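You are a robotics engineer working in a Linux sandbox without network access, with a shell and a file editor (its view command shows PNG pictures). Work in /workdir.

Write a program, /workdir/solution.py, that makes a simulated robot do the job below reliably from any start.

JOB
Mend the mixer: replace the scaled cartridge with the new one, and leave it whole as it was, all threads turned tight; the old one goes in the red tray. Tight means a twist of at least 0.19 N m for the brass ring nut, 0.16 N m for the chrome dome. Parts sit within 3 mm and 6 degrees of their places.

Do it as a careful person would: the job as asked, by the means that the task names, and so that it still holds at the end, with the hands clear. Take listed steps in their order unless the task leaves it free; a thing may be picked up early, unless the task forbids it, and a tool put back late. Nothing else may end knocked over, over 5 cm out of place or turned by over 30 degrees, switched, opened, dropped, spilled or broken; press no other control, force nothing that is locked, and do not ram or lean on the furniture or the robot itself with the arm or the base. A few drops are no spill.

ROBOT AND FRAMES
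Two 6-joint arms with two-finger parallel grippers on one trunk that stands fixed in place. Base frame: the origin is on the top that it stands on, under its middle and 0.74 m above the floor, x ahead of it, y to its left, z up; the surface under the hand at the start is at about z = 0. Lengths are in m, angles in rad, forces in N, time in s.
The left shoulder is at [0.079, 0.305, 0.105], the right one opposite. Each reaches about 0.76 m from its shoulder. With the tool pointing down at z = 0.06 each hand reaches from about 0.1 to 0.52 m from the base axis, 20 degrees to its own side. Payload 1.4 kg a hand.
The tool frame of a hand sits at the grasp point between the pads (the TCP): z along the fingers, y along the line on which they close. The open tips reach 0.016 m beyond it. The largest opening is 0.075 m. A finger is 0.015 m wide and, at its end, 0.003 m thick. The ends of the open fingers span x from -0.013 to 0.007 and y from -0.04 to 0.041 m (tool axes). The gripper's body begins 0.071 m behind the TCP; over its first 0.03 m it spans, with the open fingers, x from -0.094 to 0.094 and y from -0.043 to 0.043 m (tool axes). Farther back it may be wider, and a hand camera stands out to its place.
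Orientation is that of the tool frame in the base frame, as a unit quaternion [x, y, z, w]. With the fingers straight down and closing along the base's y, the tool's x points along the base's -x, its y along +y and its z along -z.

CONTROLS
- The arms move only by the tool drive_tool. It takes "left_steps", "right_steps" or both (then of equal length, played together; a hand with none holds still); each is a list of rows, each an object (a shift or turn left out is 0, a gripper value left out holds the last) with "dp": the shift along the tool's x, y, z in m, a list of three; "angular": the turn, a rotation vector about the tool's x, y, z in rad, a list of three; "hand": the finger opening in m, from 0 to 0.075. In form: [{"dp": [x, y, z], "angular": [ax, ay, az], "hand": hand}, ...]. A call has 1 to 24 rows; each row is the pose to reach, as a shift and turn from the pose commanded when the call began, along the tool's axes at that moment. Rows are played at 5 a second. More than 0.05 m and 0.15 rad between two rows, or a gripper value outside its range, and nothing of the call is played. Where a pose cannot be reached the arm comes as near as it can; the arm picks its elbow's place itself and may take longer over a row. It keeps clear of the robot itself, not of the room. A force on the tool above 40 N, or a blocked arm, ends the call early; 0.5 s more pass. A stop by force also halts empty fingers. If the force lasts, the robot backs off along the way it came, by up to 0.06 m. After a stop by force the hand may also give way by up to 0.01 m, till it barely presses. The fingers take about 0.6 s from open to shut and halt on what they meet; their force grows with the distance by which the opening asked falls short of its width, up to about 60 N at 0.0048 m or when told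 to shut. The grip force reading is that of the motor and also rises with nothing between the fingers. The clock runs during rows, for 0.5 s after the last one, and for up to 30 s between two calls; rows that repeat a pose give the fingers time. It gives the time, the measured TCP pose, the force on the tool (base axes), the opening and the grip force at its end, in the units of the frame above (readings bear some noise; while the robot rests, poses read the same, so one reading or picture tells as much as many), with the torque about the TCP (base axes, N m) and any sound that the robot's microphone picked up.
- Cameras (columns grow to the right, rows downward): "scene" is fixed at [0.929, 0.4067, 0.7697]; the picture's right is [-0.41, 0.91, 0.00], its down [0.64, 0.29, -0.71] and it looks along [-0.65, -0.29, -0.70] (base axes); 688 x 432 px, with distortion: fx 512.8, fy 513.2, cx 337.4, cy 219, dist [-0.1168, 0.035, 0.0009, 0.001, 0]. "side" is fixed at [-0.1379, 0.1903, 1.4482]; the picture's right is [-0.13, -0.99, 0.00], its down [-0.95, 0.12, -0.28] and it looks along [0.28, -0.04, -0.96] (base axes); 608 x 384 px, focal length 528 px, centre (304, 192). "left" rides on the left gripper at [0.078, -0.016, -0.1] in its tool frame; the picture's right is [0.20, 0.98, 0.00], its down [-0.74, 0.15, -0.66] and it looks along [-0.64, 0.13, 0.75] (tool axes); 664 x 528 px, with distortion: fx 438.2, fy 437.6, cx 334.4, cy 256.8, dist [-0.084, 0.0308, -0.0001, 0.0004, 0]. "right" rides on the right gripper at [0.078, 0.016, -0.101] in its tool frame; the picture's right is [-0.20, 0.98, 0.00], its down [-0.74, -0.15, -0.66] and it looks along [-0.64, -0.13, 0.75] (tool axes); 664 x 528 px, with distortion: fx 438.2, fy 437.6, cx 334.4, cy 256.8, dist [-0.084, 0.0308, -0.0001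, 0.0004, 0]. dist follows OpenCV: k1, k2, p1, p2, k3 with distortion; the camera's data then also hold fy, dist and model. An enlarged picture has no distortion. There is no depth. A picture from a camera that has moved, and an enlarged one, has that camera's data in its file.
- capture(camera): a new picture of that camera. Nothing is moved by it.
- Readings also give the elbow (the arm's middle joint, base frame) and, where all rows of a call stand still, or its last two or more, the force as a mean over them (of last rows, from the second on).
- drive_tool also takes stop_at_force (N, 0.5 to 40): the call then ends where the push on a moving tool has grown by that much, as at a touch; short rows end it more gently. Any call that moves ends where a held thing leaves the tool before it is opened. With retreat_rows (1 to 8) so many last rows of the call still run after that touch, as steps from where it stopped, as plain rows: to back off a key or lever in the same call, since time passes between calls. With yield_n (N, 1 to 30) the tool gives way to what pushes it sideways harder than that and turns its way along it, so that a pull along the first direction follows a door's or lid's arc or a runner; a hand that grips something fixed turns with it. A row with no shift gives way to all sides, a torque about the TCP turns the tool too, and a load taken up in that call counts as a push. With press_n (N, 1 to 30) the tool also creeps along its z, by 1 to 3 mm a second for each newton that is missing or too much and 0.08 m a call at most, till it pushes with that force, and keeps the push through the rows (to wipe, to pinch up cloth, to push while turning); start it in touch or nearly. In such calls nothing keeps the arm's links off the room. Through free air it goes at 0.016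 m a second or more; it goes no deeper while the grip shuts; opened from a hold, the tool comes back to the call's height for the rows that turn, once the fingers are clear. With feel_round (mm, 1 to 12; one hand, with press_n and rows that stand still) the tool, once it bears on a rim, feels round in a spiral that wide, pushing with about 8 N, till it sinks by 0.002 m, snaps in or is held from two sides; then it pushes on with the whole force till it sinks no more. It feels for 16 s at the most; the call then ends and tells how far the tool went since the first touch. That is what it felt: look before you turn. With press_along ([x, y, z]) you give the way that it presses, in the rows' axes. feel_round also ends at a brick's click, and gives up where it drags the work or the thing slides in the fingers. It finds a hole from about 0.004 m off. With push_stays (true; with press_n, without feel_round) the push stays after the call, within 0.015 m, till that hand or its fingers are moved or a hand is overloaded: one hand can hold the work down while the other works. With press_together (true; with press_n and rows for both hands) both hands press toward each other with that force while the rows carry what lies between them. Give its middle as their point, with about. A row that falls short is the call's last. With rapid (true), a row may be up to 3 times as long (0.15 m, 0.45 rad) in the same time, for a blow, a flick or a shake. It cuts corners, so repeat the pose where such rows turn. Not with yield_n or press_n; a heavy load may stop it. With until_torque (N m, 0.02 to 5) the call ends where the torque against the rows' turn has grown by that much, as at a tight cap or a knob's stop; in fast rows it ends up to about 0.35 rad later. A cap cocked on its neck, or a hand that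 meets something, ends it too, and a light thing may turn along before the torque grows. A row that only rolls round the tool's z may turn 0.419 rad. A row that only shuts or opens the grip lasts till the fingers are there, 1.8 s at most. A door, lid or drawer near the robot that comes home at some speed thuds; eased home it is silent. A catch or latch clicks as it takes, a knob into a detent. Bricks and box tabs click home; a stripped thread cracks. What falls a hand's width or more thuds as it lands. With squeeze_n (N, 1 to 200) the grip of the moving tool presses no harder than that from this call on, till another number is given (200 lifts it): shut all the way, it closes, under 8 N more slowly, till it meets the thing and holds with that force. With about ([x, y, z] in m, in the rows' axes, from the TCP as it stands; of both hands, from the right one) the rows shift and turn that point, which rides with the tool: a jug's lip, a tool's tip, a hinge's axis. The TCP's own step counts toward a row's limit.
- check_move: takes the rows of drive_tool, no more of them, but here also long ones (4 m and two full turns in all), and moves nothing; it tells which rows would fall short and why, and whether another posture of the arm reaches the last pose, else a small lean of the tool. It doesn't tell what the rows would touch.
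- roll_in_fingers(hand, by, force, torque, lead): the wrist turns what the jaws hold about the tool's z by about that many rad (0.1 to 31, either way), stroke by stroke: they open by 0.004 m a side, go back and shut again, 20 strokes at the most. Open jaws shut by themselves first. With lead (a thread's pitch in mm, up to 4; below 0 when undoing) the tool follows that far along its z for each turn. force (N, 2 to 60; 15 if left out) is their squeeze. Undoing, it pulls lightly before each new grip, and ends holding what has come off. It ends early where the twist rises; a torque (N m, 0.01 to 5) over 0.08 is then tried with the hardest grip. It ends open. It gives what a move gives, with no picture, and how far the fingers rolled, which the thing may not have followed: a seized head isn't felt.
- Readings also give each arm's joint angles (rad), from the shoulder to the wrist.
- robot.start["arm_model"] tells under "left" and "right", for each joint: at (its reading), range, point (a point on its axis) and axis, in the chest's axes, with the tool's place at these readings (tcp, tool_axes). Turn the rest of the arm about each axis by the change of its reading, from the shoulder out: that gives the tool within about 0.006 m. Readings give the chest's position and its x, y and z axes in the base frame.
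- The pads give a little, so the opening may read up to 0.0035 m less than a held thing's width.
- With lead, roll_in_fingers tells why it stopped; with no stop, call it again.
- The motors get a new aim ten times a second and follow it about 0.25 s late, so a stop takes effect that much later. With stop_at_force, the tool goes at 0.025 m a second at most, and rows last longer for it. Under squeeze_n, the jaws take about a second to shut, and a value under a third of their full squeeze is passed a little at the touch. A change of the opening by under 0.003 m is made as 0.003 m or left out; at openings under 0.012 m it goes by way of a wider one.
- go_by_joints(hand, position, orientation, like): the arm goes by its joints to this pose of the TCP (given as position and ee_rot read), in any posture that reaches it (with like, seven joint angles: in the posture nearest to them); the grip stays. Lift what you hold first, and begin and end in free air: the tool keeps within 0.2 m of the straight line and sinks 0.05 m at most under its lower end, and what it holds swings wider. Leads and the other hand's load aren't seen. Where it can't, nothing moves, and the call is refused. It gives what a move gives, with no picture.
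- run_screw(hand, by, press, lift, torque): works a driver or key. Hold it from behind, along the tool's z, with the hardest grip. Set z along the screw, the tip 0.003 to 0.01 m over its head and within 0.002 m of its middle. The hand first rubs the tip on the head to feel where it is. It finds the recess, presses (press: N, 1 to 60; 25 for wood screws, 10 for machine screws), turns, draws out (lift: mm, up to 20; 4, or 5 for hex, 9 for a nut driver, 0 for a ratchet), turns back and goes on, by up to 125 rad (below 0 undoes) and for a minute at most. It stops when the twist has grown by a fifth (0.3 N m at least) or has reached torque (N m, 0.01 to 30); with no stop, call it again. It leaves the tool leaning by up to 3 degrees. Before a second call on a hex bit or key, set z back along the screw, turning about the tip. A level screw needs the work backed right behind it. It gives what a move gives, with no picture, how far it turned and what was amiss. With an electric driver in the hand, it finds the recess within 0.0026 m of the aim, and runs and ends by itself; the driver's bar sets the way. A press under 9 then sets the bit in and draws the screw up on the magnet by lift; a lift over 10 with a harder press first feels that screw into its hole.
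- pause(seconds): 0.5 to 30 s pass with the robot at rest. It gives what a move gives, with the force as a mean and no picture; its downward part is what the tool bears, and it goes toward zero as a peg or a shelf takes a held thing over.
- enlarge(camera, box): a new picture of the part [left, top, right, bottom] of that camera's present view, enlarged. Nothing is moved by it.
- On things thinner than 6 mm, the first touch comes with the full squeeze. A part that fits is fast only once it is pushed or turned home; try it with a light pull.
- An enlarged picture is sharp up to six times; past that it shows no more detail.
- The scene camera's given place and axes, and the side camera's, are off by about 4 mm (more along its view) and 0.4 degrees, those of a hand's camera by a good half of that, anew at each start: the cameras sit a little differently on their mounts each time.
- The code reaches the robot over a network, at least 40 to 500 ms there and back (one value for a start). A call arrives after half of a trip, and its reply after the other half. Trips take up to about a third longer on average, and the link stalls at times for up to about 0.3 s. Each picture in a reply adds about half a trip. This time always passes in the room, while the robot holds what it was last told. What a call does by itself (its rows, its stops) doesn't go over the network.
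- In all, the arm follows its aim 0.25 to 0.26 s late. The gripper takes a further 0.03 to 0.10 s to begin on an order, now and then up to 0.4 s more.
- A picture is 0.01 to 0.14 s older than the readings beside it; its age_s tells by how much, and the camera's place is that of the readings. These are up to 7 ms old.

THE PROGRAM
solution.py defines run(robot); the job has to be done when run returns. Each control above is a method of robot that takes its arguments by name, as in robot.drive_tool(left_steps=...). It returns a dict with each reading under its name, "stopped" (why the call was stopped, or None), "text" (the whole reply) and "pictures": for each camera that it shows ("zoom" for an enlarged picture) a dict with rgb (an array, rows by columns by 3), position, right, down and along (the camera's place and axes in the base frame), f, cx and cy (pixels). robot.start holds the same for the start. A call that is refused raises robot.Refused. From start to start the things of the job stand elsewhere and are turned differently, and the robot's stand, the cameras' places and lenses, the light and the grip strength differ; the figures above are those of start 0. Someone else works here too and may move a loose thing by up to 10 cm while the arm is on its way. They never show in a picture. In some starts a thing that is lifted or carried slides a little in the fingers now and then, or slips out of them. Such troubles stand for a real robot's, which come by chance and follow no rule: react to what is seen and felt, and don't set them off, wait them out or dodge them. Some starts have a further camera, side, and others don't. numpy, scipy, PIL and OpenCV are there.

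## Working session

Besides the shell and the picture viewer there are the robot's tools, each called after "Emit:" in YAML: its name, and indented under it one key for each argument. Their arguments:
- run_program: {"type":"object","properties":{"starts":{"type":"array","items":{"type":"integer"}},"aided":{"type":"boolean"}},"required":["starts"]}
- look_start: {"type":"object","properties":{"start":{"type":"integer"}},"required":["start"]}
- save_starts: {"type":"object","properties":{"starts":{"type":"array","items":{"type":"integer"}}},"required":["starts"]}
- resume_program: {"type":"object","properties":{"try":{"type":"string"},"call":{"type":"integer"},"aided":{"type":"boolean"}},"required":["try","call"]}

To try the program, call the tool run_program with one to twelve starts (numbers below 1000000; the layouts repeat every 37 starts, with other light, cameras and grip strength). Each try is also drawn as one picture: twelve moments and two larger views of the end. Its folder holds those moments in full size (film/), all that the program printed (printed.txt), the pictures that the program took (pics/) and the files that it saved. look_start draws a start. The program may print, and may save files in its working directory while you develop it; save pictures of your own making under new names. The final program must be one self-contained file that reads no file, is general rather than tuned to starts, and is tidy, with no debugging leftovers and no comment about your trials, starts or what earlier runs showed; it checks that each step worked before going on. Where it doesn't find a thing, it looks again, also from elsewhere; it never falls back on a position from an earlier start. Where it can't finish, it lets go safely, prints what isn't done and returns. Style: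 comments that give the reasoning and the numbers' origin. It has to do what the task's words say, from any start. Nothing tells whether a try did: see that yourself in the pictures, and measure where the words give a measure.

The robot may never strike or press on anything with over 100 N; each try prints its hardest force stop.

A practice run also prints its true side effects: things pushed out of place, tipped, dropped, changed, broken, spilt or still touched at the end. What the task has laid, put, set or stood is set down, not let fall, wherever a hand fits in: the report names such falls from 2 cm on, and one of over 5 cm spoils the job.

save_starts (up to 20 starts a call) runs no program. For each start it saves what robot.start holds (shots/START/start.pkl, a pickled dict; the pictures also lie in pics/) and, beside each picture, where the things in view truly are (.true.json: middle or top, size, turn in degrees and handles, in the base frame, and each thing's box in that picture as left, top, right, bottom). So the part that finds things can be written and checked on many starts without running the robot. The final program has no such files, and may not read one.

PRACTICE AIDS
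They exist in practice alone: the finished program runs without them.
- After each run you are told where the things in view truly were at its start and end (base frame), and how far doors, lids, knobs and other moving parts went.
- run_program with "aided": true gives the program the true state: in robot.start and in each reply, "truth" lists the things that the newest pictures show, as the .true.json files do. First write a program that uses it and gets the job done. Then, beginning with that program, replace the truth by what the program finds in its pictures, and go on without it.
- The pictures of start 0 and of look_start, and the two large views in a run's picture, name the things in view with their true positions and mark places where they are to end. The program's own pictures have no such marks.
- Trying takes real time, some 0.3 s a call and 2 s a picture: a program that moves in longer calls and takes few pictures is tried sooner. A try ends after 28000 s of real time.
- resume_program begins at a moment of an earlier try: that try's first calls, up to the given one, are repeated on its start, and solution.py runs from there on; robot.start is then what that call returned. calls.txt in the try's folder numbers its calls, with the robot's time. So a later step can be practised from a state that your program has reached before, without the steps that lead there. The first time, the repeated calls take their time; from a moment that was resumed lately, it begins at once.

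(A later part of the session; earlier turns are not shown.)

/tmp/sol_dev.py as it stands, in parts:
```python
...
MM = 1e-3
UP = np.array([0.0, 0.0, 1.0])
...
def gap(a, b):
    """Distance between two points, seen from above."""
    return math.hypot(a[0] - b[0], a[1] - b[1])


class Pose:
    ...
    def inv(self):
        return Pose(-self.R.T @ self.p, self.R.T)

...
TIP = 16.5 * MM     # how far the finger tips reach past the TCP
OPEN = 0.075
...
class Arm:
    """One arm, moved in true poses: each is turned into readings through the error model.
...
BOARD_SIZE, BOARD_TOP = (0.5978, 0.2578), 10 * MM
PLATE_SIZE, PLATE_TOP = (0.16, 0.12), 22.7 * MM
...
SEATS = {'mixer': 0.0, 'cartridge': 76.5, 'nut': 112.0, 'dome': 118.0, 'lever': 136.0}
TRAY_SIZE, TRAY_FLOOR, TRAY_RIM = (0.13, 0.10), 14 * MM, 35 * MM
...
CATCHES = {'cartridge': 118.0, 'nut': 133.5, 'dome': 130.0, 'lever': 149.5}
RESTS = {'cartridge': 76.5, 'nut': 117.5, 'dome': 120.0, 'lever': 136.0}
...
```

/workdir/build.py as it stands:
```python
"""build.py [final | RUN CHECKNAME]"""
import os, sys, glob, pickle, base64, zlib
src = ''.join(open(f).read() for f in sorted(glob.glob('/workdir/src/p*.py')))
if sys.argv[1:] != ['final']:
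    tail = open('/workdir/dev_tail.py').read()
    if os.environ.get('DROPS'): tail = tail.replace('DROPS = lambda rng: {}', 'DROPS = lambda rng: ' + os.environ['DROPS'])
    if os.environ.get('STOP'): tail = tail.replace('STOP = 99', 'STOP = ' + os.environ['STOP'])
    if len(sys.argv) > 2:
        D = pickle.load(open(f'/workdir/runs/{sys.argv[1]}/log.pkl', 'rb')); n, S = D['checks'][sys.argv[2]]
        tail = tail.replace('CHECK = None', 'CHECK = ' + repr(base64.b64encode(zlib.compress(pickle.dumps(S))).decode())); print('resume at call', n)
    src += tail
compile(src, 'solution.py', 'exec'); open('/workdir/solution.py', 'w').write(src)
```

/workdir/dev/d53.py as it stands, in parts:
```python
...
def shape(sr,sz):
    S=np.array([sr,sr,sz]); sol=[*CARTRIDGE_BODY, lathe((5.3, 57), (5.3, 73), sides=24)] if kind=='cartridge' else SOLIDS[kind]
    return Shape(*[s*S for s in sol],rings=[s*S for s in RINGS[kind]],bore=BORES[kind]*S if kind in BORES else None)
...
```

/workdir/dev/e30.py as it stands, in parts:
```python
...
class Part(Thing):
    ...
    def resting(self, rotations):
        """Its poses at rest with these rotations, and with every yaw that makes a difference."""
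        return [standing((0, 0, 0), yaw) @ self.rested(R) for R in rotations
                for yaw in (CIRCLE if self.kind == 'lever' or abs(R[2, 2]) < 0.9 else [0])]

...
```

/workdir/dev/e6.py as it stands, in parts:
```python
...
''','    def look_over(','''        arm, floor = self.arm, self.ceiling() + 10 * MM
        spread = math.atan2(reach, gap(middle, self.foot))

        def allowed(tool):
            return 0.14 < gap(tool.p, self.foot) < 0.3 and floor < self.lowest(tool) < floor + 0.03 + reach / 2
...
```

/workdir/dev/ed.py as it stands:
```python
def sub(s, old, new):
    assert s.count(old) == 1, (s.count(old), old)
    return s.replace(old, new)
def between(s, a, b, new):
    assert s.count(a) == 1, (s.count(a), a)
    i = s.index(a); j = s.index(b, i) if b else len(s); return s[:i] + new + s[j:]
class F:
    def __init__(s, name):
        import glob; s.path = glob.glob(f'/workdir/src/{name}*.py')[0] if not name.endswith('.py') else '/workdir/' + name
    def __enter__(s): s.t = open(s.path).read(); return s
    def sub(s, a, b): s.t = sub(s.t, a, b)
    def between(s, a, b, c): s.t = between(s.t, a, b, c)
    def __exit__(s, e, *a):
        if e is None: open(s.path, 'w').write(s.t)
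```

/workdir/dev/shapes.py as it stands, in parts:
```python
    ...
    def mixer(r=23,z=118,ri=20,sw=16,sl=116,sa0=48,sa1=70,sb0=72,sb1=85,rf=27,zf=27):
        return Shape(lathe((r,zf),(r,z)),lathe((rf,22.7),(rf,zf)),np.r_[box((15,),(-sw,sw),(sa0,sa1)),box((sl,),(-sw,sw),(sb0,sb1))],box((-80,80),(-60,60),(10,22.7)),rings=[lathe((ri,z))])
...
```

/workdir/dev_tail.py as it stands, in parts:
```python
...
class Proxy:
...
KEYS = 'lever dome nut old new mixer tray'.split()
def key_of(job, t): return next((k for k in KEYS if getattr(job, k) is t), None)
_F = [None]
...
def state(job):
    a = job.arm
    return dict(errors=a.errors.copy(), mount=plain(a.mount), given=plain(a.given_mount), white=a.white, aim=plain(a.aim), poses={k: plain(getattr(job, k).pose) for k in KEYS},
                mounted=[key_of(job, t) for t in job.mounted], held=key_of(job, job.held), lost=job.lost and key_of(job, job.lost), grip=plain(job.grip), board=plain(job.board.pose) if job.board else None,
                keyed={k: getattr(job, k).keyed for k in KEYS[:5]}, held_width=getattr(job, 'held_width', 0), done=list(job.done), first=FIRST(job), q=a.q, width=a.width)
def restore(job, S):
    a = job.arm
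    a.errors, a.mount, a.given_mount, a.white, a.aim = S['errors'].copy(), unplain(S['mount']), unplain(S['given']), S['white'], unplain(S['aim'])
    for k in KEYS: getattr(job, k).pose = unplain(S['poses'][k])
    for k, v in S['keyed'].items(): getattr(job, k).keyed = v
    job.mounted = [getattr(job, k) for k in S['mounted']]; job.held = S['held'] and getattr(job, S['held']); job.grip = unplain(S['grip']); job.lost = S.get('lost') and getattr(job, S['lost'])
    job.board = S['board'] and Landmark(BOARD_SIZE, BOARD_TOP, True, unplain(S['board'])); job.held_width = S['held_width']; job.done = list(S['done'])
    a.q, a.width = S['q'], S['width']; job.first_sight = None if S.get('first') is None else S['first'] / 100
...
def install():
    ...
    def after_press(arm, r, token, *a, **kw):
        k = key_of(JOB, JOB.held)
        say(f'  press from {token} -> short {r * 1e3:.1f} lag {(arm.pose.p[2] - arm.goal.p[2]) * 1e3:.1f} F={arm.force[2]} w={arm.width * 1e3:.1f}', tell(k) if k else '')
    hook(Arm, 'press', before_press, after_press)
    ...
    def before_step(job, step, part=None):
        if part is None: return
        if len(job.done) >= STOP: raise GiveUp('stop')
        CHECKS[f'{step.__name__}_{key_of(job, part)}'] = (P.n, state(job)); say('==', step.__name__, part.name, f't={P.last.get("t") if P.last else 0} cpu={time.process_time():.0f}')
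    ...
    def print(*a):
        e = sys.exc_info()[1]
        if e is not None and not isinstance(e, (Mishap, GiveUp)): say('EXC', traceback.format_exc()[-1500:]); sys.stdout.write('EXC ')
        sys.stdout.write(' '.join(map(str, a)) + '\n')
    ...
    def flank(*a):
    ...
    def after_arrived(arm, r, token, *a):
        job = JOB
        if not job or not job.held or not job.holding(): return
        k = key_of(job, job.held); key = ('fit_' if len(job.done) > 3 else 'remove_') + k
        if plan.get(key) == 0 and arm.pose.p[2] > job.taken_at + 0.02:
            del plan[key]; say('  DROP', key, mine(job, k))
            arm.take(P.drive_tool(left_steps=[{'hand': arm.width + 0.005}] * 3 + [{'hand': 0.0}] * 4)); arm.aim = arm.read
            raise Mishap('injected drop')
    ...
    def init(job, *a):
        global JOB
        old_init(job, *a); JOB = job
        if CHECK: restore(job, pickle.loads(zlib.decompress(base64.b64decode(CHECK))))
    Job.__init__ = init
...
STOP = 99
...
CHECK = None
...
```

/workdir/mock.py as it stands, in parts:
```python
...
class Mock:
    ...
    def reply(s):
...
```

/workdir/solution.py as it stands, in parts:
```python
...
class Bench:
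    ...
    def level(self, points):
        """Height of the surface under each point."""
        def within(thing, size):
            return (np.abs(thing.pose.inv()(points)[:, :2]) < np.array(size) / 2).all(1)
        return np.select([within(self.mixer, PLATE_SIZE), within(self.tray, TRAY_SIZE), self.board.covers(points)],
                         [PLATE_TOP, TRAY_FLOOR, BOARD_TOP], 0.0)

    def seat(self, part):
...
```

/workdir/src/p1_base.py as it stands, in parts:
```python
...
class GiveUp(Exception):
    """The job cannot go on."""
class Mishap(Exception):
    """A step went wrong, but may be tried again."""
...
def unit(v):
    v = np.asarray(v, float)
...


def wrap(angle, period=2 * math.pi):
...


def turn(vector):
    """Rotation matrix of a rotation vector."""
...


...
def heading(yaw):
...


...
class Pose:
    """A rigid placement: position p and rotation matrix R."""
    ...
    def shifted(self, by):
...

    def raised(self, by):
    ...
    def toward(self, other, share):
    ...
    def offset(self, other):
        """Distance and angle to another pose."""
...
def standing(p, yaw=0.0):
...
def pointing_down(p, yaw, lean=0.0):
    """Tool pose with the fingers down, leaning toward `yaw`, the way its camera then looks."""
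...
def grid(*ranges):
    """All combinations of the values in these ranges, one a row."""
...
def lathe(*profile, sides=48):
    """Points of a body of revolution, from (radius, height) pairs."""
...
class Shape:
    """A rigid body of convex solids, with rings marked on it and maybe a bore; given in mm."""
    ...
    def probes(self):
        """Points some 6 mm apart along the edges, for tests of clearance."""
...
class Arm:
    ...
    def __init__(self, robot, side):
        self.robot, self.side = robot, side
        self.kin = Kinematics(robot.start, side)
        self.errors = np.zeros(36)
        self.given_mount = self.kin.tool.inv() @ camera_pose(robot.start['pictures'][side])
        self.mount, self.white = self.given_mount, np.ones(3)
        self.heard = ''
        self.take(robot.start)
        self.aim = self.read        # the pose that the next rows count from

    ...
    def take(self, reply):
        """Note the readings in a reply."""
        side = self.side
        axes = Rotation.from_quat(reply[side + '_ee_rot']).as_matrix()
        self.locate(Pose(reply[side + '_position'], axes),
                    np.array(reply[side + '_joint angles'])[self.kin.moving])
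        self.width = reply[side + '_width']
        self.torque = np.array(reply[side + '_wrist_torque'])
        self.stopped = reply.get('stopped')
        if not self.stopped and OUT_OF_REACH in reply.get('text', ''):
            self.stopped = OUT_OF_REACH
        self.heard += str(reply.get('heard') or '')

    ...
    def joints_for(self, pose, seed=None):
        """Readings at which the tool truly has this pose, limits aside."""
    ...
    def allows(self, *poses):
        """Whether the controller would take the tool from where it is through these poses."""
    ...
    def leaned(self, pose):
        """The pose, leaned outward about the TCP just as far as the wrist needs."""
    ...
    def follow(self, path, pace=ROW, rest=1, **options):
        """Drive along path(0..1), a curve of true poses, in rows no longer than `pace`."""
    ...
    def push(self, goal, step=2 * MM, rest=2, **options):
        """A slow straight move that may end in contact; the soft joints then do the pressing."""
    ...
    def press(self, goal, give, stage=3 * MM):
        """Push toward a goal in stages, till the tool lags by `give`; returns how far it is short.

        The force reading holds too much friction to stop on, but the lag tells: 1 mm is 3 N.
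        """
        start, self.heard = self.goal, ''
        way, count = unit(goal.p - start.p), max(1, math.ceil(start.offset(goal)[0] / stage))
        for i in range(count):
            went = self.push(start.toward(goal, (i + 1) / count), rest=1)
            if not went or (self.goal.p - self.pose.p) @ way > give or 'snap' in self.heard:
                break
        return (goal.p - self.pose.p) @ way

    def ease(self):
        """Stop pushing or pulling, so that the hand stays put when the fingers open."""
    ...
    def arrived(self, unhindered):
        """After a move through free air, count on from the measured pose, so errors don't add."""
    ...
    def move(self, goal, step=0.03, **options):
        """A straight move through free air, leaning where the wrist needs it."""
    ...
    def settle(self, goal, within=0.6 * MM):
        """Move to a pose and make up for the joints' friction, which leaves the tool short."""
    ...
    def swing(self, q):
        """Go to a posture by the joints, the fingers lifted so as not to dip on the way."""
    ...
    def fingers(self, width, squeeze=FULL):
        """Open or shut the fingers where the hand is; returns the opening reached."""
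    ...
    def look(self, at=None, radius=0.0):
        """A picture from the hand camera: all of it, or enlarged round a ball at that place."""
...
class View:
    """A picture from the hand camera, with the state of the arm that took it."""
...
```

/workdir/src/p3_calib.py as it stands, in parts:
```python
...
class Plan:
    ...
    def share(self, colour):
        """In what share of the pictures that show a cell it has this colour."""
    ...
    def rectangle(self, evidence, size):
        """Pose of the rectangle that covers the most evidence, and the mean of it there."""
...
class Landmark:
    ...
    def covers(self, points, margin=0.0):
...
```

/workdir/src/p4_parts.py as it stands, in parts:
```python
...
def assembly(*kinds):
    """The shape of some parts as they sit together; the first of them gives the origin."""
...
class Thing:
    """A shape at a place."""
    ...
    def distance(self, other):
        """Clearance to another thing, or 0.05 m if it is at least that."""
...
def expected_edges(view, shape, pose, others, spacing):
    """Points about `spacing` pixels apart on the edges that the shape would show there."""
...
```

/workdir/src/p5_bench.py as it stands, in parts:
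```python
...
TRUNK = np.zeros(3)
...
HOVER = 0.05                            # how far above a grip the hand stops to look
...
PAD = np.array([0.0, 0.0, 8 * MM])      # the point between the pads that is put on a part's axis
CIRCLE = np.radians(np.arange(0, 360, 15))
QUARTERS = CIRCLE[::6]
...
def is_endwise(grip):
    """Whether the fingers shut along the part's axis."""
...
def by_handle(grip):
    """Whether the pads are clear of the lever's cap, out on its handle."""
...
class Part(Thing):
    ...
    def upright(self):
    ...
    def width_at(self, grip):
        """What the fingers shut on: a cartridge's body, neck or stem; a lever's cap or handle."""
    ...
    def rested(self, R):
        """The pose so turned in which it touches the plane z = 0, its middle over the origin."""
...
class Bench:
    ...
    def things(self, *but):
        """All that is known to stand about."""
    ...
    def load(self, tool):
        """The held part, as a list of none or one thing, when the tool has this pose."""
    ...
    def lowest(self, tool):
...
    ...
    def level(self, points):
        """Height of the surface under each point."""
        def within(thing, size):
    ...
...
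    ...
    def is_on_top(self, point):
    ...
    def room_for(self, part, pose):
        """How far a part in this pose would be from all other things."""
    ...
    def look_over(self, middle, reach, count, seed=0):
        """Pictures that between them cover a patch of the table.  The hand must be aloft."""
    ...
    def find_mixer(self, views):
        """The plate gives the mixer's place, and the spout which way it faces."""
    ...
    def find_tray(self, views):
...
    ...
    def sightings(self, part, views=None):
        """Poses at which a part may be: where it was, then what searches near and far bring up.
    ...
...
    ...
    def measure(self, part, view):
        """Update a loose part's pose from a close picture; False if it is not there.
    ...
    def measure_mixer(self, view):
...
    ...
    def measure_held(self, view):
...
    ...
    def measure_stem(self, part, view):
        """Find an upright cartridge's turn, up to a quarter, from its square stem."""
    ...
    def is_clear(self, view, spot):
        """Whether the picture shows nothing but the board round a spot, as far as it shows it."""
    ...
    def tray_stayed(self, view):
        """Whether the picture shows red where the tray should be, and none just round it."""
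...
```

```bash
        """Whether two poses are so near that a fit would take both to the same one."""
        if gap(pose(self.heart), other(self.heart)) >= 12 * MM:
            return False
        if self.kind == 'lever':
            return pose.offset(other)[1] <= 0.5
        return pose.R[:, 2] @ other.R[:, 2] >= math.cos(0.4)

    def trust(self, views, pose, score):
        """A score of its edges, raised or lowered as its own colour shows there or does not."""
        inside = pose(0.75 * self.shape.probes + 0.25 * self.centre)
        ring = lathe((1.6 * np.linalg.norm(self.shape.corners - self.centre, axis=1).max(), 0))

        def share(colour):
            """How much more of the part has this colour than of what shows round it."""
            own = np.concatenate([view.tinted(colour, inside) for view in views])
            rest = np.concatenate([view.tinted(colour, pose(self.centre) + ring @ view.camera.R.T)
                                   for view in views])
            return own.sum() / (len(own) + 1) - 2 * rest.sum() / (len(rest) + 1)

        if self.colour:
            return score + np.interp(share(self.colour), [0.1, 0.35], [-0.2, 0.1])
        # The scaled cartridge has the new one's shape, but not its blue.
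        return score - 0.3 * (self.kind == 'cartridge' and share('blue') > 0.2)


def flank(view, place, side):
    """How far, in mm, the outline of the new cartridge standing there reaches to that side."""
    _, green, blue = view.tones.transpose(2, 0, 1)
    radii = np.arange(15.5, 22, 0.25)
    points = place + (radii[:, None, None] * heading(side) + np.arange(8, 33)[:, None] * UP) * MM
    # Clipped, so that the board, its wooden rim and the table all look alike behind the blue.
    blueness = np.maximum(view.sample(blue - green, view.project(points)), 0.03)
    drops = -np.gradient(blueness.mean(1))[None]
    return best_peaks(radii, drops, (drops > 0.4 * drops.max()) * radii)[0][0]


class Bench:
    """Finds the things on the table, and keeps track of them."""

    def __init__(self, arm):
        self.arm = arm
        self.foot = arm.kin.points[0] * [1, 1, 0]
        self.mixer, self.tray = Thing('mixer', assembly('mixer')), Thing('red tray', TRAY)
        # The finger tips stay above whatever is next below each part on the mixer.
        self.lever = Part('lever', 'lever', width=44.5, tips=4.5)
        self.dome = Part('chrome dome', 'dome', width=46, tips=3.5)
        self.nut = Part('ring nut', 'nut', width=35.8, tips=8.5, colour='brass')
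        self.old = Part('scaled cartridge', 'cartridge', width=9, tips=58.5)
        self.new = Part('new cartridge', 'cartridge', width=9, tips=58.5, colour='blue')
        self.mounted = [self.old, self.nut, self.dome, self.lever]
        self.held, self.grip = None, None       # the grip is the tool's pose in the part's frame
        self.lost = None                        # a part whose pose is only a guess
        self.board, self.first_sight = None, None
        self.attempt = 0                        # each new attempt at a step looks from new places

    def things(self, *but):
        """All that is known to stand about."""
        every = self.mixer, self.tray, self.lever, self.dome, self.nut, self.old, self.new
        return [thing for thing in every if thing.pose and thing is not self.held
                and all(thing.name != other.name for other in but)]

    def load(self, tool):
        """The held part, as a list of none or one thing, when the tool has this pose."""
        return [Thing('load', self.held.shape, tool @ self.grip.inv())] if self.held else []

    def lowest(self, tool):
        """The height of the lowest point of the hand and its load."""
        hand = Thing('hand', self.arm.hand(self.arm.width), tool)
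        return min(thing.heights[0] for thing in [hand, *self.load(tool)])

    def ceiling(self):
        """The height above which the hand is clear of all on the board."""
        if self.mixer.pose is None:
            return 0.22         # the mixer's 0.168, and 50 mm for an arm that is not calibrated
        if self.lost:
            return 0.205        # a dropped part may have come to rest on top of the mixer
        # A lever held askew may swing its handle lower on the way than at either end.
        askew = self.held is self.lever and self.grip.R[2, 2] > -0.7
        return max(thing.heights[1] for thing in self.things()) + (40 if askew else 15) * MM

    def level(self, points):
        """Height of the surface under each point."""
        def within(thing, size):
            return (np.abs(thing.pose.inv()(points)[:, :2]) < np.array(size) / 2).all(1)

        over = [within(self.mixer, PLATE_SIZE), within(self.tray, TRAY_SIZE), self.board.covers(points)]
        return np.select(over, [PLATE_TOP, TRAY_FLOOR, BOARD_TOP], 0.0)

    def level_at(self, point):
        return self.level(point[None])[0]

    def seat(self, part):
        return self.mixer.pose.raised(SEATS[part.kind] * MM)

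    def stack(self):
        """The mixer with all that is on it, as one shape."""
        return assembly('mixer', *[part.kind for part in self.mounted])

    def move_mixer(self, pose):
        """Take the mixer to stand upright, with its rim where this pose has it."""
        rim = SEATS['dome'] * MM * UP
        self.mixer.pose = standing(pose(rim) - rim, pose.yaw)
        for part in self.mounted:
            part.pose = self.seat(part)

    def is_on_top(self, point):
        return gap(point, self.mixer.pose.p) < 0.06 and point[2] > HIGH

    def room_for(self, part, pose):
        """How far a part in this pose would be from all other things."""
        there = Thing(part.name, part.shape, pose)
        return min(there.distance(thing) for thing in self.things(part))

    # ------------------------------------------------------------------------ looking about

    def aloft(self, tool):
        """A pose above this one, not too near the arm's foot, from which the hand can swing."""
        arm = self.arm
        tool = tool.shifted(max(0.0, 0.18 - gap(tool.p, self.foot)) * heading(arm.bearing(tool.p)))
        # A hand that leans far over cannot rise as it is: it comes round to an easier slant.
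        for share in (0, 0.25, 0.5, 1):
            pose = tool.toward(pointing_down(tool.p, arm.bearing(tool.p), 0.4), share)
            for _ in range(3):
                pose = arm.leaned(pose.raised(max(0.0, self.ceiling() - self.lowest(pose))))
            if arm.room(pose) > arm.SPARE - 0.01:
                break
        return pose

    def rise(self):
        """Take the hand aloft; from close by the foot, first straight up and only then outward."""
        arm = self.arm
        if gap(arm.pose.p, self.foot) < 0.18 and self.lowest(arm.pose) < HOVER / 2:
            arm.move(arm.pose.raised(HOVER))
        if self.lowest(arm.pose) < self.ceiling() - 5 * MM:
            arm.move(self.aloft(arm.pose))

    def outlooks(self, middle, reach, points, seed):
        """Postures aloft from which to look toward a place, and which of the points each shows.

        The hand stays within 0.3 m of its foot, for tall things may stand behind the board.
        """
        arm, floor, seed = self.arm, self.ceiling() + 10 * MM, seed + 10 * self.attempt
        bearings = arm.bearing(middle) + np.array([-1, 0, 1]) * math.atan2(reach, gap(middle, self.foot))

        def allowed(tool):
            return (0.14 < gap(tool.p, self.foot) < 0.3 and gap(tool.p, TRUNK) > 0.16
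                    and floor < self.lowest(tool) < floor + 0.03 + reach / 2)

        choice = np.concatenate([postures(arm, bearing, 900, seed) for bearing in bearings])
        choice, shown = foresee(arm, choice, points, allowed)
        # Few postures show a place near the foot, so more are tried round the best ones.
        best = np.repeat(choice[np.argsort(-shown.sum(1))[:16]], 100, 0)
        more = foresee(arm, np.random.default_rng(seed).normal(best, 0.2), points, allowed)
        return np.r_[choice, more[0]], np.r_[shown, more[1]]

    def look_over(self, middle, reach, count, seed=0):
        """Pictures that between them cover a patch of the table.  The hand must be aloft."""
        cells = np.array([cell for cell in middle * [1, 1, 0] + level_shifts(reach, reach / 7)
                          if gap(cell, middle) < reach and gap(cell, self.foot) > 0.07
                          and cell[0] > self.foot[0]])
        chosen = covering(*self.outlooks(middle, reach, cells, seed), count)
        return [self.look_from(q) for q in tour(self.arm.q, chosen)]

    def look_round(self, point, radius, seed):
        """Enlarged pictures of a place, from three unlike sides.  The hand must be aloft."""
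        marks = point + 0.6 * radius * np.array([heading(yaw) for yaw in CIRCLE[::3]])
        choice, shown = self.outlooks(point, 0.1, marks, seed)
        if len(choice) == 0:
            return []
        eyes = np.array([(self.arm.pose_at(q) @ self.arm.mount).p for q in choice])
        if point[2] < HIGH:
            stack = Thing('stack', self.stack(), self.mixer.pose)
            shown &= ~np.array([stack.hides(eye, marks) for eye in eyes])
        # The twenty postures that show the most of it, and all that are as good.
        good = shown.sum(1) >= max(1, np.sort(shown.sum(1))[-20:][0])
        chosen = spread_out(choice[good], unit(eyes[good] - point), 3)
        return [self.look_from(q, point, radius) for q in tour(self.arm.q, chosen)]

    def look_from(self, q, at=None, radius=0.0):
        """A picture from a posture, or from as near to it as the controller lets the arm come."""
        try:
            self.arm.swing(q)
        except Mishap:
            if self.arm.stopped != OUT_OF_REACH:
                raise
        return self.arm.look(at, radius)

    # ------------------------------------------------------------------------ the survey

    def survey(self):
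        """Calibrate camera and arm, and find the board, the mixer, the tray and the new cartridge.

        Before the calibration the board's edges may show 150 pixels off, so the fits begin with
        that reach.  After each of them the board is found anew: a rough fit may have taken the
        tray's side for the board's end, and the better map then tells.
        """
        arm = self.arm
        arm.errors, self.lost = np.zeros_like(arm.errors), None
        for thing in self.things():
            thing.pose = None
        # Up a little before the wrist starts to lean, as the fingers may be just beside the mixer.
        arm.move(arm.pose.raised(15 * MM))
        arm.move(arm.pose.raised(0.25 - arm.pose.p[2]))
        views = self.look_for_board()
        calibrate(arm, views, [self.board], (150, 150, 80, 40, 20, 8))
        self.find_board(views)
        calibrate(arm, views, [self.board], (40, 20, 8))
        views += self.look_at_plate(self.find_plate(views))
        calibrate(arm, views, [self.board], (100, 50, 20))
        self.find_board(views)
        calibrate(arm, views, [self.board], (30, 16, 8))
        self.find_mixer(views)
        self.calibrate_on_plate(views)
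        self.find_tray(views)
        # Edges that were there from the first count against a find; green that has gone, for it.
        plan = self.chart(views)
        self.first_sight = 1.5 * plan.busy(0.06) - 0.25 * plan.share('green')
        self.new.pose, self.lost = next(self.sightings(self.new, views), None), None
        if self.new.pose is None:
            raise Mishap('the new cartridge is not to be seen')

    def look_for_board(self):
        """Look the table over, ever more widely, till the board shows; returns the pictures."""
        views = []
        for seed in range(3):
            views += self.look_over(self.foot + AHEAD, 0.3 + 0.05 * seed, 4, seed)
            fit_mount(self.arm, views)
            # The mixer and the tray cover a quarter of the board, and some of it may be unseen.
            if self.find_board(views) > 0.45:
                return views
        raise GiveUp('the green board is not to be seen')

    def look_at_plate(self, plate):
        """Twelve pictures of the mixer, from postures that differ enough to tell the joints apart."""
        arm = self.arm
        marks = plate(np.r_[box((-0.08, 0.08), (-0.06, 0.06), (PLATE_TOP,)), [0.163 * UP]])

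        def allowed(tool):
            return (0.215 < tool.p[2] < 0.3
                    and 0.14 < gap(tool.p, self.foot) < gap(plate.p, self.foot) + 0.03)

        choice = postures(arm, arm.bearing(plate.p), 7000, self.attempt)
        choice, shown = foresee(arm, choice, marks, allowed, 12)
        choice = choice[shown.sum(1) >= 4]
        # The pitch has the narrowest range and the roll the widest, so they are weighted to suit.
        chosen = spread_out(choice, choice * [1, 1, 1, 2, 1, 0.4], 12)
        return [self.look_from(q) for q in tour(arm.q, chosen)]

    def calibrate_on_plate(self, views):
        """The fine calibration, with the mixer's plate as a second landmark."""
        pose = standing(self.mixer.pose.p * [1, 1, 0], self.mixer.pose.yaw)
        plate = Landmark(PLATE_SIZE, PLATE_TOP, False, pose)
        # What stands on the plate hides some of its edges, and the plate some of the board's.
        bulk = Shape(*SOLIDS['mixer'][1:], box((-78, 78), (-58, 58), (10, 16)))
        others = [Thing('bulk', bulk, pose), *self.mounted]
        if calibrate(self.arm, views, [self.board, plate], (14, 8, 4, 3, 2.5), others) < 0.5:
            raise Mishap('the arm cannot be calibrated, as the pictures do not agree')
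        self.move_mixer(plate.pose)

    def find_board(self, views):
        """The board is the rectangle that covers all the green; returns how much of it is green."""
        plan = Plan(views, self.foot + AHEAD, 0.6, BOARD_TOP)
        pose, score = plan.rectangle(1.2 * plan.share('green') - 0.2, BOARD_SIZE)
        self.board = Landmark(BOARD_SIZE, BOARD_TOP, True, pose)
        return score

    def find_plate(self, views):
        """The mixer's base plate shows as a gap in the board's green."""
        plan = Plan(views, self.board.pose.p, 0.35, BOARD_TOP)
        bare = np.clip(1 - 3 * plan.share('green') - 3 * plan.share('red'), -1, 1)
        pose, score = plan.rectangle(bare * self.board.covers(plan.cells, -5 * MM), PLATE_SIZE)
        if score < 0.3:
            raise Mishap('the mixer is not to be seen on the board')
        return pose

    def find_mixer(self, views):
        """The plate gives the mixer's place, and the spout which way it faces."""
        plate, views = self.find_plate(views), views[-6:]
        poses = [plate.turned(yaw * UP) for yaw in np.radians([-3, 0, 3, 177, 180, 183])]
        pose = scan(views, self.stack(), poses, level_shifts(18 * MM, 3 * MM), 3 * MM)[0]
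        self.move_mixer(refine(views, self.stack(), pose, level_freedom(5 * MM, 1 * MM, 0.05))[0])

    def find_tray(self, views):
        """The tray is a rectangle of red; if only some of it shows, the hand looks there again."""
        for seed in range(3):
            plan = Plan(views, self.board.pose.p, 0.5, TRAY_RIM)
            self.tray.pose, score = plan.rectangle(2 * plan.share('red') - 1, TRAY_SIZE)
            if score > 0.75:
                return
            middle, reach = (self.tray.pose.p, 0.12) if score > 0.2 else (self.board.pose.p, 0.4)
            views = self.look_over(middle, reach, 4, seed)
        raise Mishap('the red tray is not to be seen')

    # ------------------------------------------------------------------------ searching

    def chart(self, views):
        """A plan of the table, at the height of a lying part's middle."""
        return Plan(views, self.board.pose.p, 0.46, 12 * MM, self.level)

    def places(self, part, views, near):
        """Where something has come since the survey, or the part's colour shows; likeliest first."""
        plan = self.chart(views)
        plan.seen &= [self.shown(view, plan.cells, part) for view in views]
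        evidence = plan.busy(0) - 0.25 * plan.share('green') - self.first_sight - 0.1
        if part.colour:
            evidence += 0.6 * plan.specks(part.colour) - 0.1
        # Large patches near where it was lost come first; only those in the arm's reach count.
        blobs = [(math.sqrt(weight) / (0.1 + gap(point, near)), point)
                 for weight, point in plan.blobs(np.where(plan.seen.any(0), evidence, -0.1))
                 if weight > 0.3 and 0.08 < gap(point, self.foot) < 0.5 and gap(point, TRUNK) > 0.08]
        return [point + part.centre / 4 for _, point in sorted(blobs, key=lambda blob: -blob[0])]

    def half_on(self, part):
        """The pose of a part that is half way onto the mixer."""
        return self.mixer.pose.raised((RESTS[part.kind] + CATCHES[part.kind]) / 2 * MM)

    def is_borne(self, part, pose):
        """Whether a part in this pose would be caught on the mixer's top, or touch something."""
        if np.all(np.abs(pose(part.centre) - self.half_on(part)(part.centre)) < [0.01, 0.01, 0.025]):
            return pose.tilt < 0.9
        points = pose(part.shape.probes)
        above = np.min(points[:, 2] - self.level(points))
        return abs(min(above, self.room_for(part, pose))) < 10 * MM

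    def guesses(self, part, views, place):
        """Up to eight unlike poses about that place, in which the part roughly fits the pictures."""
        poses, rise = [Pose(place - R @ part.heart, R) for R in part.attitudes()], 24 * MM
        if place[2] < HIGH:
            floor, rise = self.level_at(place), 12 * MM
            poses = [pose.raised(floor - pose(part.shape.corners)[:, 2].min()) for pose in poses]
        kept = []
        for pose in sweep(views, part.shape, poses, place, part.reach / 2, rise):
            if not any(part.is_like(pose, other) for other in kept) and self.is_borne(part, pose):
                kept.append(pose)
                if len(kept) == 8:
                    break
        return kept

    def sharpened(self, lever, views, pose):
        """A guess at the lever's pose, bettered by a finer sweep: its handle's tip is far out."""
        heart, across = pose(lever.heart), unit(np.cross(UP, pose.R[:, 0]))
        poses = [pose.turned(yaw * UP + pitch * across, heart)
                 for yaw in (0, -0.09, 0.09) for pitch in (0, -0.09, 0.09)]
        return sweep(views, lever.shape, poses, heart, 8 * MM, 4 * MM, 2 * MM)[0]

    def recognise(self, part, views, place):
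        """How well the part fits the pictures about that place, and in which pose it does so."""
        others, guesses = self.things(part), self.guesses(part, views, place)
        if part is self.lever:
            guesses = [self.sharpened(part, views, pose) for pose in guesses]
        if self.is_on_top(place):
            # The sweep takes the whole outline to show, which it does not in or on the mixer.
            heights = np.arange(RESTS[part.kind], CATCHES[part.kind] + 2, 2) * MM
            poses, shifts = [self.mixer.pose.raised(z) for z in heights], level_shifts(4 * MM, 2 * MM)
            guesses.append(scan(views, part.shape, poses, shifts, 2 * MM, others)[0])
        fits = [match(views, part.shape, pose, others) for pose in guesses]
        return max([(part.trust(views, pose, score), pose) for pose, score in fits],
                   key=lambda fit: fit[0], default=(0.0, None))

    def sightings(self, part, views=None):
        """Poses at which a part may be: where it was, then what searches near and far bring up.

        The near search covers the 0.1 m by which a part may be moved or roll, and the part itself.
        """
        if part.pose and part is not self.lost:
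            yield part.pose
        self.lost, near = part, part.middle if part.pose else self.board.pose.p
        for seed, (middle, reach) in enumerate([(near, 0.18), (self.board.pose.p, 0.4)] * 2):
            self.rise()
            self.arm.fingers(OPEN)
            if seed or not views:
                views = self.look_over(middle, reach, round(2 + 12 * reach), seed)
            places, best = self.places(part, views, near)[:2 + seed], (0.0, None)
            if part.pose:
                # The plan shows nothing of what has come to rest on the mixer's top or its spout.
                rank = 1 if self.is_on_top(near) else len(places)
                places[rank:rank] = self.half_on(part)(part.heart), self.mixer.pose([0.065, 0, 0.095])
            for place in places:
                if close := self.look_round(place, part.reach, seed):
                    best = max(best, self.recognise(part, close, place), key=lambda fit: fit[0])
                if best[0] > PLAIN:
                    break
            if best[0] > LIKELY:
                part.keyed = part is not self.new
                yield self.settled(part, best[1])

    def settled(self, part, pose):
        """A measured pose, put right where it is near one in which the part rests on the surface."""
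        for R in part.restings():
            up = R[2]
            if part is not self.lever:
                # A round part rests so however it is turned about its own axis.
                roll = math.atan2(pose.R[2, 1], pose.R[2, 0])
                up = turn(roll * UP) @ [math.hypot(*up[:2]), 0, up[2]]
            level = pose.turned(np.cross(pose.R @ up, UP), pose(part.heart))
            points = level(part.shape.probes)
            height = np.min(points[:, 2] - self.level(points))
            if (pose.R @ up)[2] > math.cos(0.12) and abs(height) < 10 * MM:
                return level.raised(-height)
        return pose

    # ------------------------------------------------------------------------ looking closely

    def rests(self, part):
        """Whether a part lies on the surface, in one of the ways in which it can rest by itself."""
        if abs(part.heights[0] - self.level_at(part.middle)) >= 6 * MM:
            return False
        if part is self.lever:
            return any(R[2] @ part.pose.R[2] > math.cos(0.1) for R in part.restings())
        return any(abs(math.acos(R[2, 2]) - part.pose.tilt) < 0.1 for R in part.restings())

    def measure(self, part, view):
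        """Update a loose part's pose from a close picture; False if it is not there.

        The scan reaches 9 mm, which is what the fingers' opening leaves to spare on each side.
        """
        others, pose = self.things(part), part.pose
        freedom = level_freedom(3 * MM, 0.7 * MM, 0.06)
        if self.rests(part):
            pose = pose.raised(self.level_at(part.middle) - part.heights[0])
        else:
            freedom[3:5, 3:5] = 0.05 * np.eye(2)
        turns = [-0.12, -0.06, 0, 0.06, 0.12]
        if abs(pose.R[2, 2]) > 0.9 and part is not self.lever:
            turns, freedom[5] = [0], 0.0        # it looks the same however it is turned
        poses = [pose.turned(yaw * UP, part.middle) for yaw in turns]
        # A lying part is seen at a low angle, where an error in height would put it far off.
        sight = view.camera.p - part.middle
        shifts = np.concatenate([level_shifts(9 * MM, 1.5 * MM) + z * MM * sight / sight[2]
                                 for z in ([0] if part.upright else [0, -2, 2, 4])])
        pose = scan([view], part.shape, poses, shifts, 1.5 * MM, others)[0]
        pose, share = refine([view], part.shape, pose, freedom, others)
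        if part.trust([view], pose, share) <= SURE:
            return False
        part.pose = pose
        return True

    def measure_mixer(self, view):
        """Update the mixer's pose from a close picture; False if it is not there.

        What is left of the arm's errors is nearly the same here as where the hand is to work.
        """
        others, stack = self.load(view.tool) + self.things(self.mixer, *self.mounted), self.stack()
        pose = standing(self.mixer.pose.p * [1, 1, 0], self.mixer.pose.yaw)
        pose = scan([view], stack, [pose], level_shifts(6 * MM, 1.5 * MM), 1.5 * MM, others)[0]
        pose, share = refine([view], stack, pose, level_freedom(3 * MM, 1 * MM, 0.01), others)
        if share > 0.3:
            self.move_mixer(pose)
        return share > 0.3

    def measure_held(self, view):
        """Update the grip; False if the part does not show in the fingers.

        Between flat pads a part can only slide in their plane, or spin.  The grip as it was taken
        is trusted, unless one in which the part has slid fits clearly better.
        """
        shape, guess = self.held.shape, view.tool @ self.grip.inv()
        (x, y, z), pad, still = view.tool.R.T, view.tool(PAD), np.zeros(3)
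        freedom = np.array([2 * MM * np.r_[x, still],
                            0.4 * MM * np.r_[y, still],
                            1.5 * MM * np.r_[z, still],
                            0.015 * np.r_[np.cross(y, guess.p - pad), y],
                            0.03 * (self.held is self.lever) * np.r_[still, guess.R[:, 2]]])
        pose, share = refine([view], shape, guess, freedom)
        poses = [guess.turned(pitch * y, pad) for pitch in np.arange(-0.48, 0.5, 0.06)]
        shifts = level_shifts(12 * MM, 1.5 * MM) @ np.array([x, z, y])
        slid = scan([view], shape, poses, shifts, 1.5 * MM)[0]
        slid, slid_share = refine([view], shape, slid, 2 * freedom)
        self.grip = (slid if slid_share > share + 0.06 else pose).inv() @ view.tool
        return max(share, slid_share) > 0.3

    def measure_stem(self, part, view):
        """Find an upright cartridge's turn, up to a quarter, from its square stem."""
        yaws = part.pose.yaw + np.radians(np.arange(-44, 46, 2))
        poses, shifts = [standing(part.pose.p, yaw) for yaw in yaws], level_shifts(2 * MM, 0.5 * MM)
        stem = scan([view], Shape(STEM), poses, shifts, 0.5 * MM, self.things(part))[0]
        part.pose = standing(part.pose.p, stem.yaw)

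    def shown(self, view, points, *but):
        """Which points the picture shows, past the hand, its load and the things about."""
        shown = view.sees(points, 3, 4 * MM)
        for thing in self.load(view.tool) + self.things(*but):
            shown &= ~thing.hides(view.camera.p, points, 5 * MM)
        return shown

    def is_clear(self, view, spot):
        """Whether the picture shows nothing but the board round a spot, as far as it shows it."""
        cells = spot + level_shifts(25 * MM, 5 * MM)
        cells = cells[self.shown(view, cells)]
        return view.sample(view.colours['green'], view.project(cells)).sum() >= 0.9 * len(cells)

    def tray_stayed(self, view):
        """Whether the picture shows red where the tray should be, and none just round it."""
        local = level_shifts(0.12, 4 * MM) + BOARD_TOP * UP
        cells, eye = self.tray.pose(local), self.tray.pose.inv()(view.camera.p)
        inner, edge, outer = (TRAY_HULL.hides(eye, local, grown * MM) for grown in (-6, 6, 25))
        shown = self.shown(view, cells, self.tray)
        red = view.sample(view.colours['red'], view.project(cells)) > 0
        return all(right[shown & zone].sum() > 0.92 * (shown & zone).sum()
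                   for right, zone in ((red, inner), (~red, outer & ~edge)))
E
cd ..; cat src/p[1-5]*.py | awk 'length>100{print NR": "$0}'
```

```text
1270:                     for yaw in np.linspace(0, 2 * math.pi, max(1, round(24 * math.sin(tilt))), False)]
1273:         leaning += [turn([0, pitch, 0]) @ R for R in TOPPLED['lever'][1:] for pitch in (-0.26, 0.26)]
1372:         over = [within(self.mixer, PLATE_SIZE), within(self.tray, TRAY_SIZE), self.board.covers(points)]
1429:         bearings = arm.bearing(middle) + np.array([-1, 0, 1]) * math.atan2(reach, gap(middle, self.foot))
1520:         """Twelve pictures of the mixer, from postures that differ enough to tell the joints apart."""
1587:         """Where something has come since the survey, or the part's colour shows; likeliest first."""
1596:                  if weight > 0.3 and 0.08 < gap(point, self.foot) < 0.5 and gap(point, TRUNK) > 0.08]
1605:         if np.all(np.abs(pose(part.centre) - self.half_on(part)(part.centre)) < [0.01, 0.01, 0.025]):
1612:         """Up to eight unlike poses about that place, in which the part roughly fits the pictures."""
1640:             poses, shifts = [self.mixer.pose.raised(z) for z in heights], level_shifts(4 * MM, 2 * MM)
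1663:                 places[rank:rank] = self.half_on(part)(part.heart), self.mixer.pose([0.065, 0, 0.095])
1674:         """A measured pose, put right where it is near one in which the part rests on the surface."""
```

```bash
cd /workdir/dev; cat > e66.py <<'E'
from ed import *
with F('p5') as f:
    f.sub('''            self.tray.pose, score = plan.rectangle(2 * plan.share('red') - 1, TRAY_SIZE)
            if score > 0.75:
                return
            middle, reach = (self.tray.pose.p, 0.12) if''','''            pose, score = plan.rectangle(2 * plan.share('red') - 1, TRAY_SIZE)
            if score > 0.75:
                self.tray.pose = pose
                return
            middle, reach = (pose.p, 0.12) if''')
    f.sub('''        bearings = arm.bearing(middle) + np.array([-1, 0, 1]) * math.atan2(reach, gap(middle, self.foot))
''','''        spread = math.atan2(reach, gap(middle, self.foot))
        bearings = arm.bearing(middle) + np.array([-spread, 0, spread])
''')
    f.sub('''        over = [within(self.mixer, PLATE_SIZE), within(self.tray, TRAY_SIZE), self.board.covers(points)]
        return np.select(over, [PLATE_TOP, TRAY_FLOOR, BOARD_TOP], 0.0)
''','''        return np.select([within(self.mixer, PLATE_SIZE), within(self.tray, TRAY_SIZE),
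                          self.board.covers(points)], [PLATE_TOP, TRAY_FLOOR, BOARD_TOP], 0.0)
''')
E
python e66.py; cat > ../src/p6_job.py <<'E'


# ---------------------------------------------------------------------------- the job

# The threads: their pitch, the turns from start to seat, and the twist asked for, in N m.
LEAD = 1.5 * MM
TURNS = {'nut': 3.0, 'dome': 1.5}
TIGHT = {'nut': 0.19, 'dome': 0.16}
STROKE = 1.6            # how far the hand turns to each side of the arm's bearing; its stop is at 2.1
RUNNING = 40            # the squeeze for a loose thread, in N: light enough to let the part centre
# How far up its axis a toppled part is gripped, in mm: where its bulk is.
WAIST = {'cartridge': 16.0, 'nut': 5.0, 'dome': 4.0, 'lever': 11.0}
# Where a part is tried in turn if it does not go on, in mm.  The pictures place it to about
# 1.3 mm along x and 0.7 mm along y, and the parts' lead-ins take up about 2 mm.
FEELING = [(0, 0), (2, 0), (-2, 0), (0, 2), (0, -2), (4, 1), (-4, -1), (3, -2), (-3, 2)]


def hold(point, yaw, lean):
    """The tool pose that has the pads on a point."""
    tool = pointing_down(point, yaw, lean)
    return tool.shifted(-tool.R @ PAD)


def upright_hold(part, yaw, lean, higher):
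    """The hold on an upright part that takes the finger tips as low as they may go, or higher."""
    tips_below_pads = (TIP - PAD[2]) * math.cos(lean) + 6.5 * MM * abs(math.sin(lean))
    return part.pose @ hold((part.tips + higher + tips_below_pads) * UP, yaw - part.pose.yaw, lean)


def slant(grip):
    """How far a hand on the lever has come round from its top, over the back of its cap."""
    return wrap(math.atan2(grip.R[0, 2], -grip.R[2, 2]) - math.pi / 2) + math.pi / 2


def needs_dragging(grip):
    """Whether a lever so held can be righted by its handle's tip, but not by the wrist alone."""
    least = 1.0 if grip.R[1, 1] > 0 else 0.7        # the wrist leans farther one way than the other
    return not (is_endwise(grip) or by_handle(grip)) and least < slant(grip) < 2.75


def best_of(options, merit):
    """The best option, by a merit of up to 1; the longer the search, the less will do."""
    best = 0.0, None
    for tried, option in enumerate(options):
        best = max(best, (merit(option), option), key=lambda entry: entry[0])
        if best[0] >= max(0.95 - tried / 200, 0.01):
            break
    return best[1]


class Job(Bench):
    """Takes the mixer apart and puts it together again."""

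    def __init__(self, arm):
        super().__init__(arm)
        self.steps = [(self.remove, part) for part in (self.lever, self.dome, self.nut, self.old)]
        self.steps += [(self.fit, part) for part in (self.new, self.nut, self.dome, self.lever)]
        self.surveyed = False
        self.held_width = 0.0       # the opening when the fingers last shut on something
        self.failed = []            # holds that came to nothing

    # ------------------------------------------------------------------------ getting about

    def travel(self, tool):
        """Up, across and down again to a pose in free air."""
        self.rise()
        q = self.arm.joints_for(self.aloft(tool))
        if q is None:
            raise Mishap('a place is out of reach')
        self.arm.swing(q)
        self.arm.move(tool)

    def leeway(self, tool, opening, obstacles):
        """How well a pose suits the arm: 1 with room to spare all round, 0 or less if not at all.

        Room to spare is 12 mm, thrice the arm's error, and 0.25 rad in each joint.
        """
        arm, board = self.arm, self.board.pose
        q = arm.joints_for(tool)
        if q is None or arm.kin.room(q).min() < arm.SPARE - 0.01:
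            return -1.0
        hand = Thing('hand', arm.hand(opening), tool)
        points = tool(hand.shape.probes)
        # The fingers may come close to the surface; the rest of the hand should not.
        heights = points[:, 2] - self.level(points) + 10 * MM * (hand.shape.probes[:, 2] > -45 * MM)
        clearance = min(heights.min(), arm.clearance(q, tool, hand.shape) - 6 * MM,
                        *[hand.distance(thing) for thing in obstacles])
        # Nothing is known of what stands behind the board, so the hand rather keeps out of there.
        away = board.R[:, 1] * np.sign((board.p - self.foot) @ board.R[:, 1])
        beyond = ((points - board.p) @ away).max() - BOARD_SIZE[1] / 2
        return min(1.0, clearance / (12 * MM), np.delete(arm.kin.room(q), arm.PITCH).min() / 0.25,
                   np.interp(beyond, [0.02, 0.1], [1, 0.1]))

    def way_up(self, tool):
        """Poses along the way from a hold up to where the hand can swing."""
        hover = self.arm.leaned(tool.raised(HOVER))
        aloft = self.aloft(hover)
        return [tool, tool.toward(hover, 0.5),
                *[self.arm.leaned(hover.toward(aloft, k / 3)) for k in range(4)]]

    def access(self, tool, part, opening=None):
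        """The least leeway on the way down to a hold on a part."""
        obstacles = self.things(self.mixer, *self.mounted) if part in self.mounted else self.things(part)
        opening = opening or part.opening(self.grip if part is self.held else part.pose.inv() @ tool)
        leeway = self.leeway(tool, opening, obstacles)
        if leeway <= 0:
            return leeway
        return min(leeway, *[self.leeway(pose, opening, obstacles) for pose in self.way_up(tool)[1:]])

    def is_allowed(self, tool):
        """Near the foot or the trunk, the controller has the last word on where the hand may go."""
        far = min(gap(tool.p, self.foot), gap(tool.p, TRUNK)) > 0.22
        return far or self.arm.allows(*self.way_up(tool)[::-1])

    # ------------------------------------------------------------------------ choosing grips

    def holds(self, part):
        """The ways to grip a part where it is, the better ones first.

        A lean of 0.35 rad is what the wrist needs to take a part up over the mixer's top.
        """
        bearing = self.arm.bearing(part.pose.p)
        sides = {'lever': [0, math.pi], 'cartridge': QUARTERS}.get(part.kind, CIRCLE)
        yaws = sorted(part.pose.yaw + np.array(sides), key=lambda yaw: abs(wrap(yaw - bearing)))
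        if part.upright:
            return [upright_hold(part, yaw, lean, higher) for higher in (0, 4 * MM)
                    for lean in (0.35, 0.5, 0.2, 0, -0.2) for yaw in yaws]
        axis = part.pose.R[:, 2]
        waist = part.pose(WAIST[part.kind] * MM * UP)
        if part is self.lever:
            return self.cap_holds(part, waist)
        if axis[2] < -0.8:
            return [hold(waist, yaw, lean) for lean in (0.85, 0.35, 0, -0.3) for yaw in yaws]
        # In a tight spot the hand may come askew and tilted; the pads then square the part up.
        lengthwise = math.atan2(-axis[1], -axis[0])
        return [hold(waist, lengthwise + end + askew, lean).turned(tilt * axis, waist)
                for askew in (0, 0.25, -0.25, 0.42, -0.42) for tilt in (0, 0.28, -0.28)
                for lean in (0, 0.38, -0.3) for end in (0, math.pi)]

    def cap_holds(self, lever, waist):
        """Holds on a toppled lever: across its cap or, if it lies on its side, on the cap's faces."""
        across = lever.pose.R[:, 1]
        if abs(across[2]) > 0.7:
            across, waist = lever.pose.R[:, 2], lever.pose(lever.centre * 0.83) + 8 * MM * UP
        tools = []
        for lean in (0.35, 0, 0.6, -0.25, -0.5, 0.85):
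            for y in (across, -across):
                yaw = math.atan2(-y[0], y[1])
                tool = hold(waist, yaw, lean).turned(math.asin(y[2]) * heading(yaw), waist)
                hand = self.arm.hand(lever.width_at(lever.pose.inv() @ tool) + 8 * MM)
                if Thing('hand', hand, tool).distance(lever) > 1 * MM:
                    tools.append(tool)
        return tools

    def handle_holds(self, lever):
        """Holds across the lever's handle, for when its cap lies in a corner."""
        if abs(lever.pose.R[2, 1]) >= 0.4:
            return []
        point = lever.pose([38 * MM, 0, 22 * MM])
        point[2] = max(point[2], self.level_at(point) + 11 * MM)
        return [hold(point, lever.pose.yaw + end, lean)
                for lean in (0.35, 0, -0.25) for end in (0, math.pi)]

    def home(self, part, grip):
        """Where a part so gripped would sit in the mixer; a round one is turned to suit the arm."""
        seat = self.seat(part)
        if part.threaded:
            yaw = (seat @ grip @ pointing_down((0, 0, 0), 0).inv()).yaw
            seat = seat.turned((self.arm.bearing(seat.p) - yaw) * UP)
        return seat

    def entry(self, part, grip):
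        """The tool pose that holds a part upright, just above all that is on the mixer."""
        seat = self.home(part, grip)
        top = max(thing.heights[1] for thing in [self.mixer, *self.mounted] if thing is not part)
        return seat.raised(top + 6 * MM - seat.p[2]) @ grip

    def suits_mixer(self, part, grip):
        """Whether a part can be fitted, or taken off, with this grip."""
        arm, home = self.arm, self.home(part, grip) @ grip
        hand = Thing('hand', arm.hand(part.width), home)
        below = [thing for thing in [self.mixer, *self.mounted] if thing is not part]
        return (grip.R[2, 2] < -0.8 and part.width_at(grip) == part.width
                and min(arm.room(self.entry(part, grip)), arm.room(home)) > arm.SPARE
                and all(hand.distance(thing) > 0 for thing in below))

    def useful_holds(self, part):
        """The holds that get a part into the mixer, or turn it a quarter of the way to upright."""
        axis, inward = part.pose.R[:, 2], part.pose.inv()
        if part.upright:
            return (tool for tool in self.holds(part) if self.suits_mixer(part, inward @ tool))
        if part is self.lever:
            return (tool for tool in self.holds(part) if slant(inward @ tool) < 2.75)
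        if axis[2] < -0.8:
            return (tool for tool in self.holds(part) if tool.R[2, 2] > -0.7)
        # Slanting by 45 degrees from its top end, a grip suits both ways of resting.
        point, lean = (53 * MM, 0.8) if part.kind == 'cartridge' else (14 * MM, 0.87)
        return iter([hold(part.pose(point * UP), math.atan2(-axis[1], -axis[0]), lean)])

    def best_hold(self, part):
        """The hold to take on a part, or None; one of less use only if it is far easier to get at."""
        def merit(tool):
            access = self.access(tool, part)
            if any(np.all(np.less(tool.offset(other), (10 * MM, 0.1))) for other in self.failed):
                access /= 100
            return access if access > 0 and self.is_allowed(tool) else 0.0

        if part in self.mounted:
            return best_of(self.useful_holds(part), merit) or best_of(self.holds(part), merit)
        choices = [self.useful_holds(part), self.holds(part)]
        if part is self.lever:
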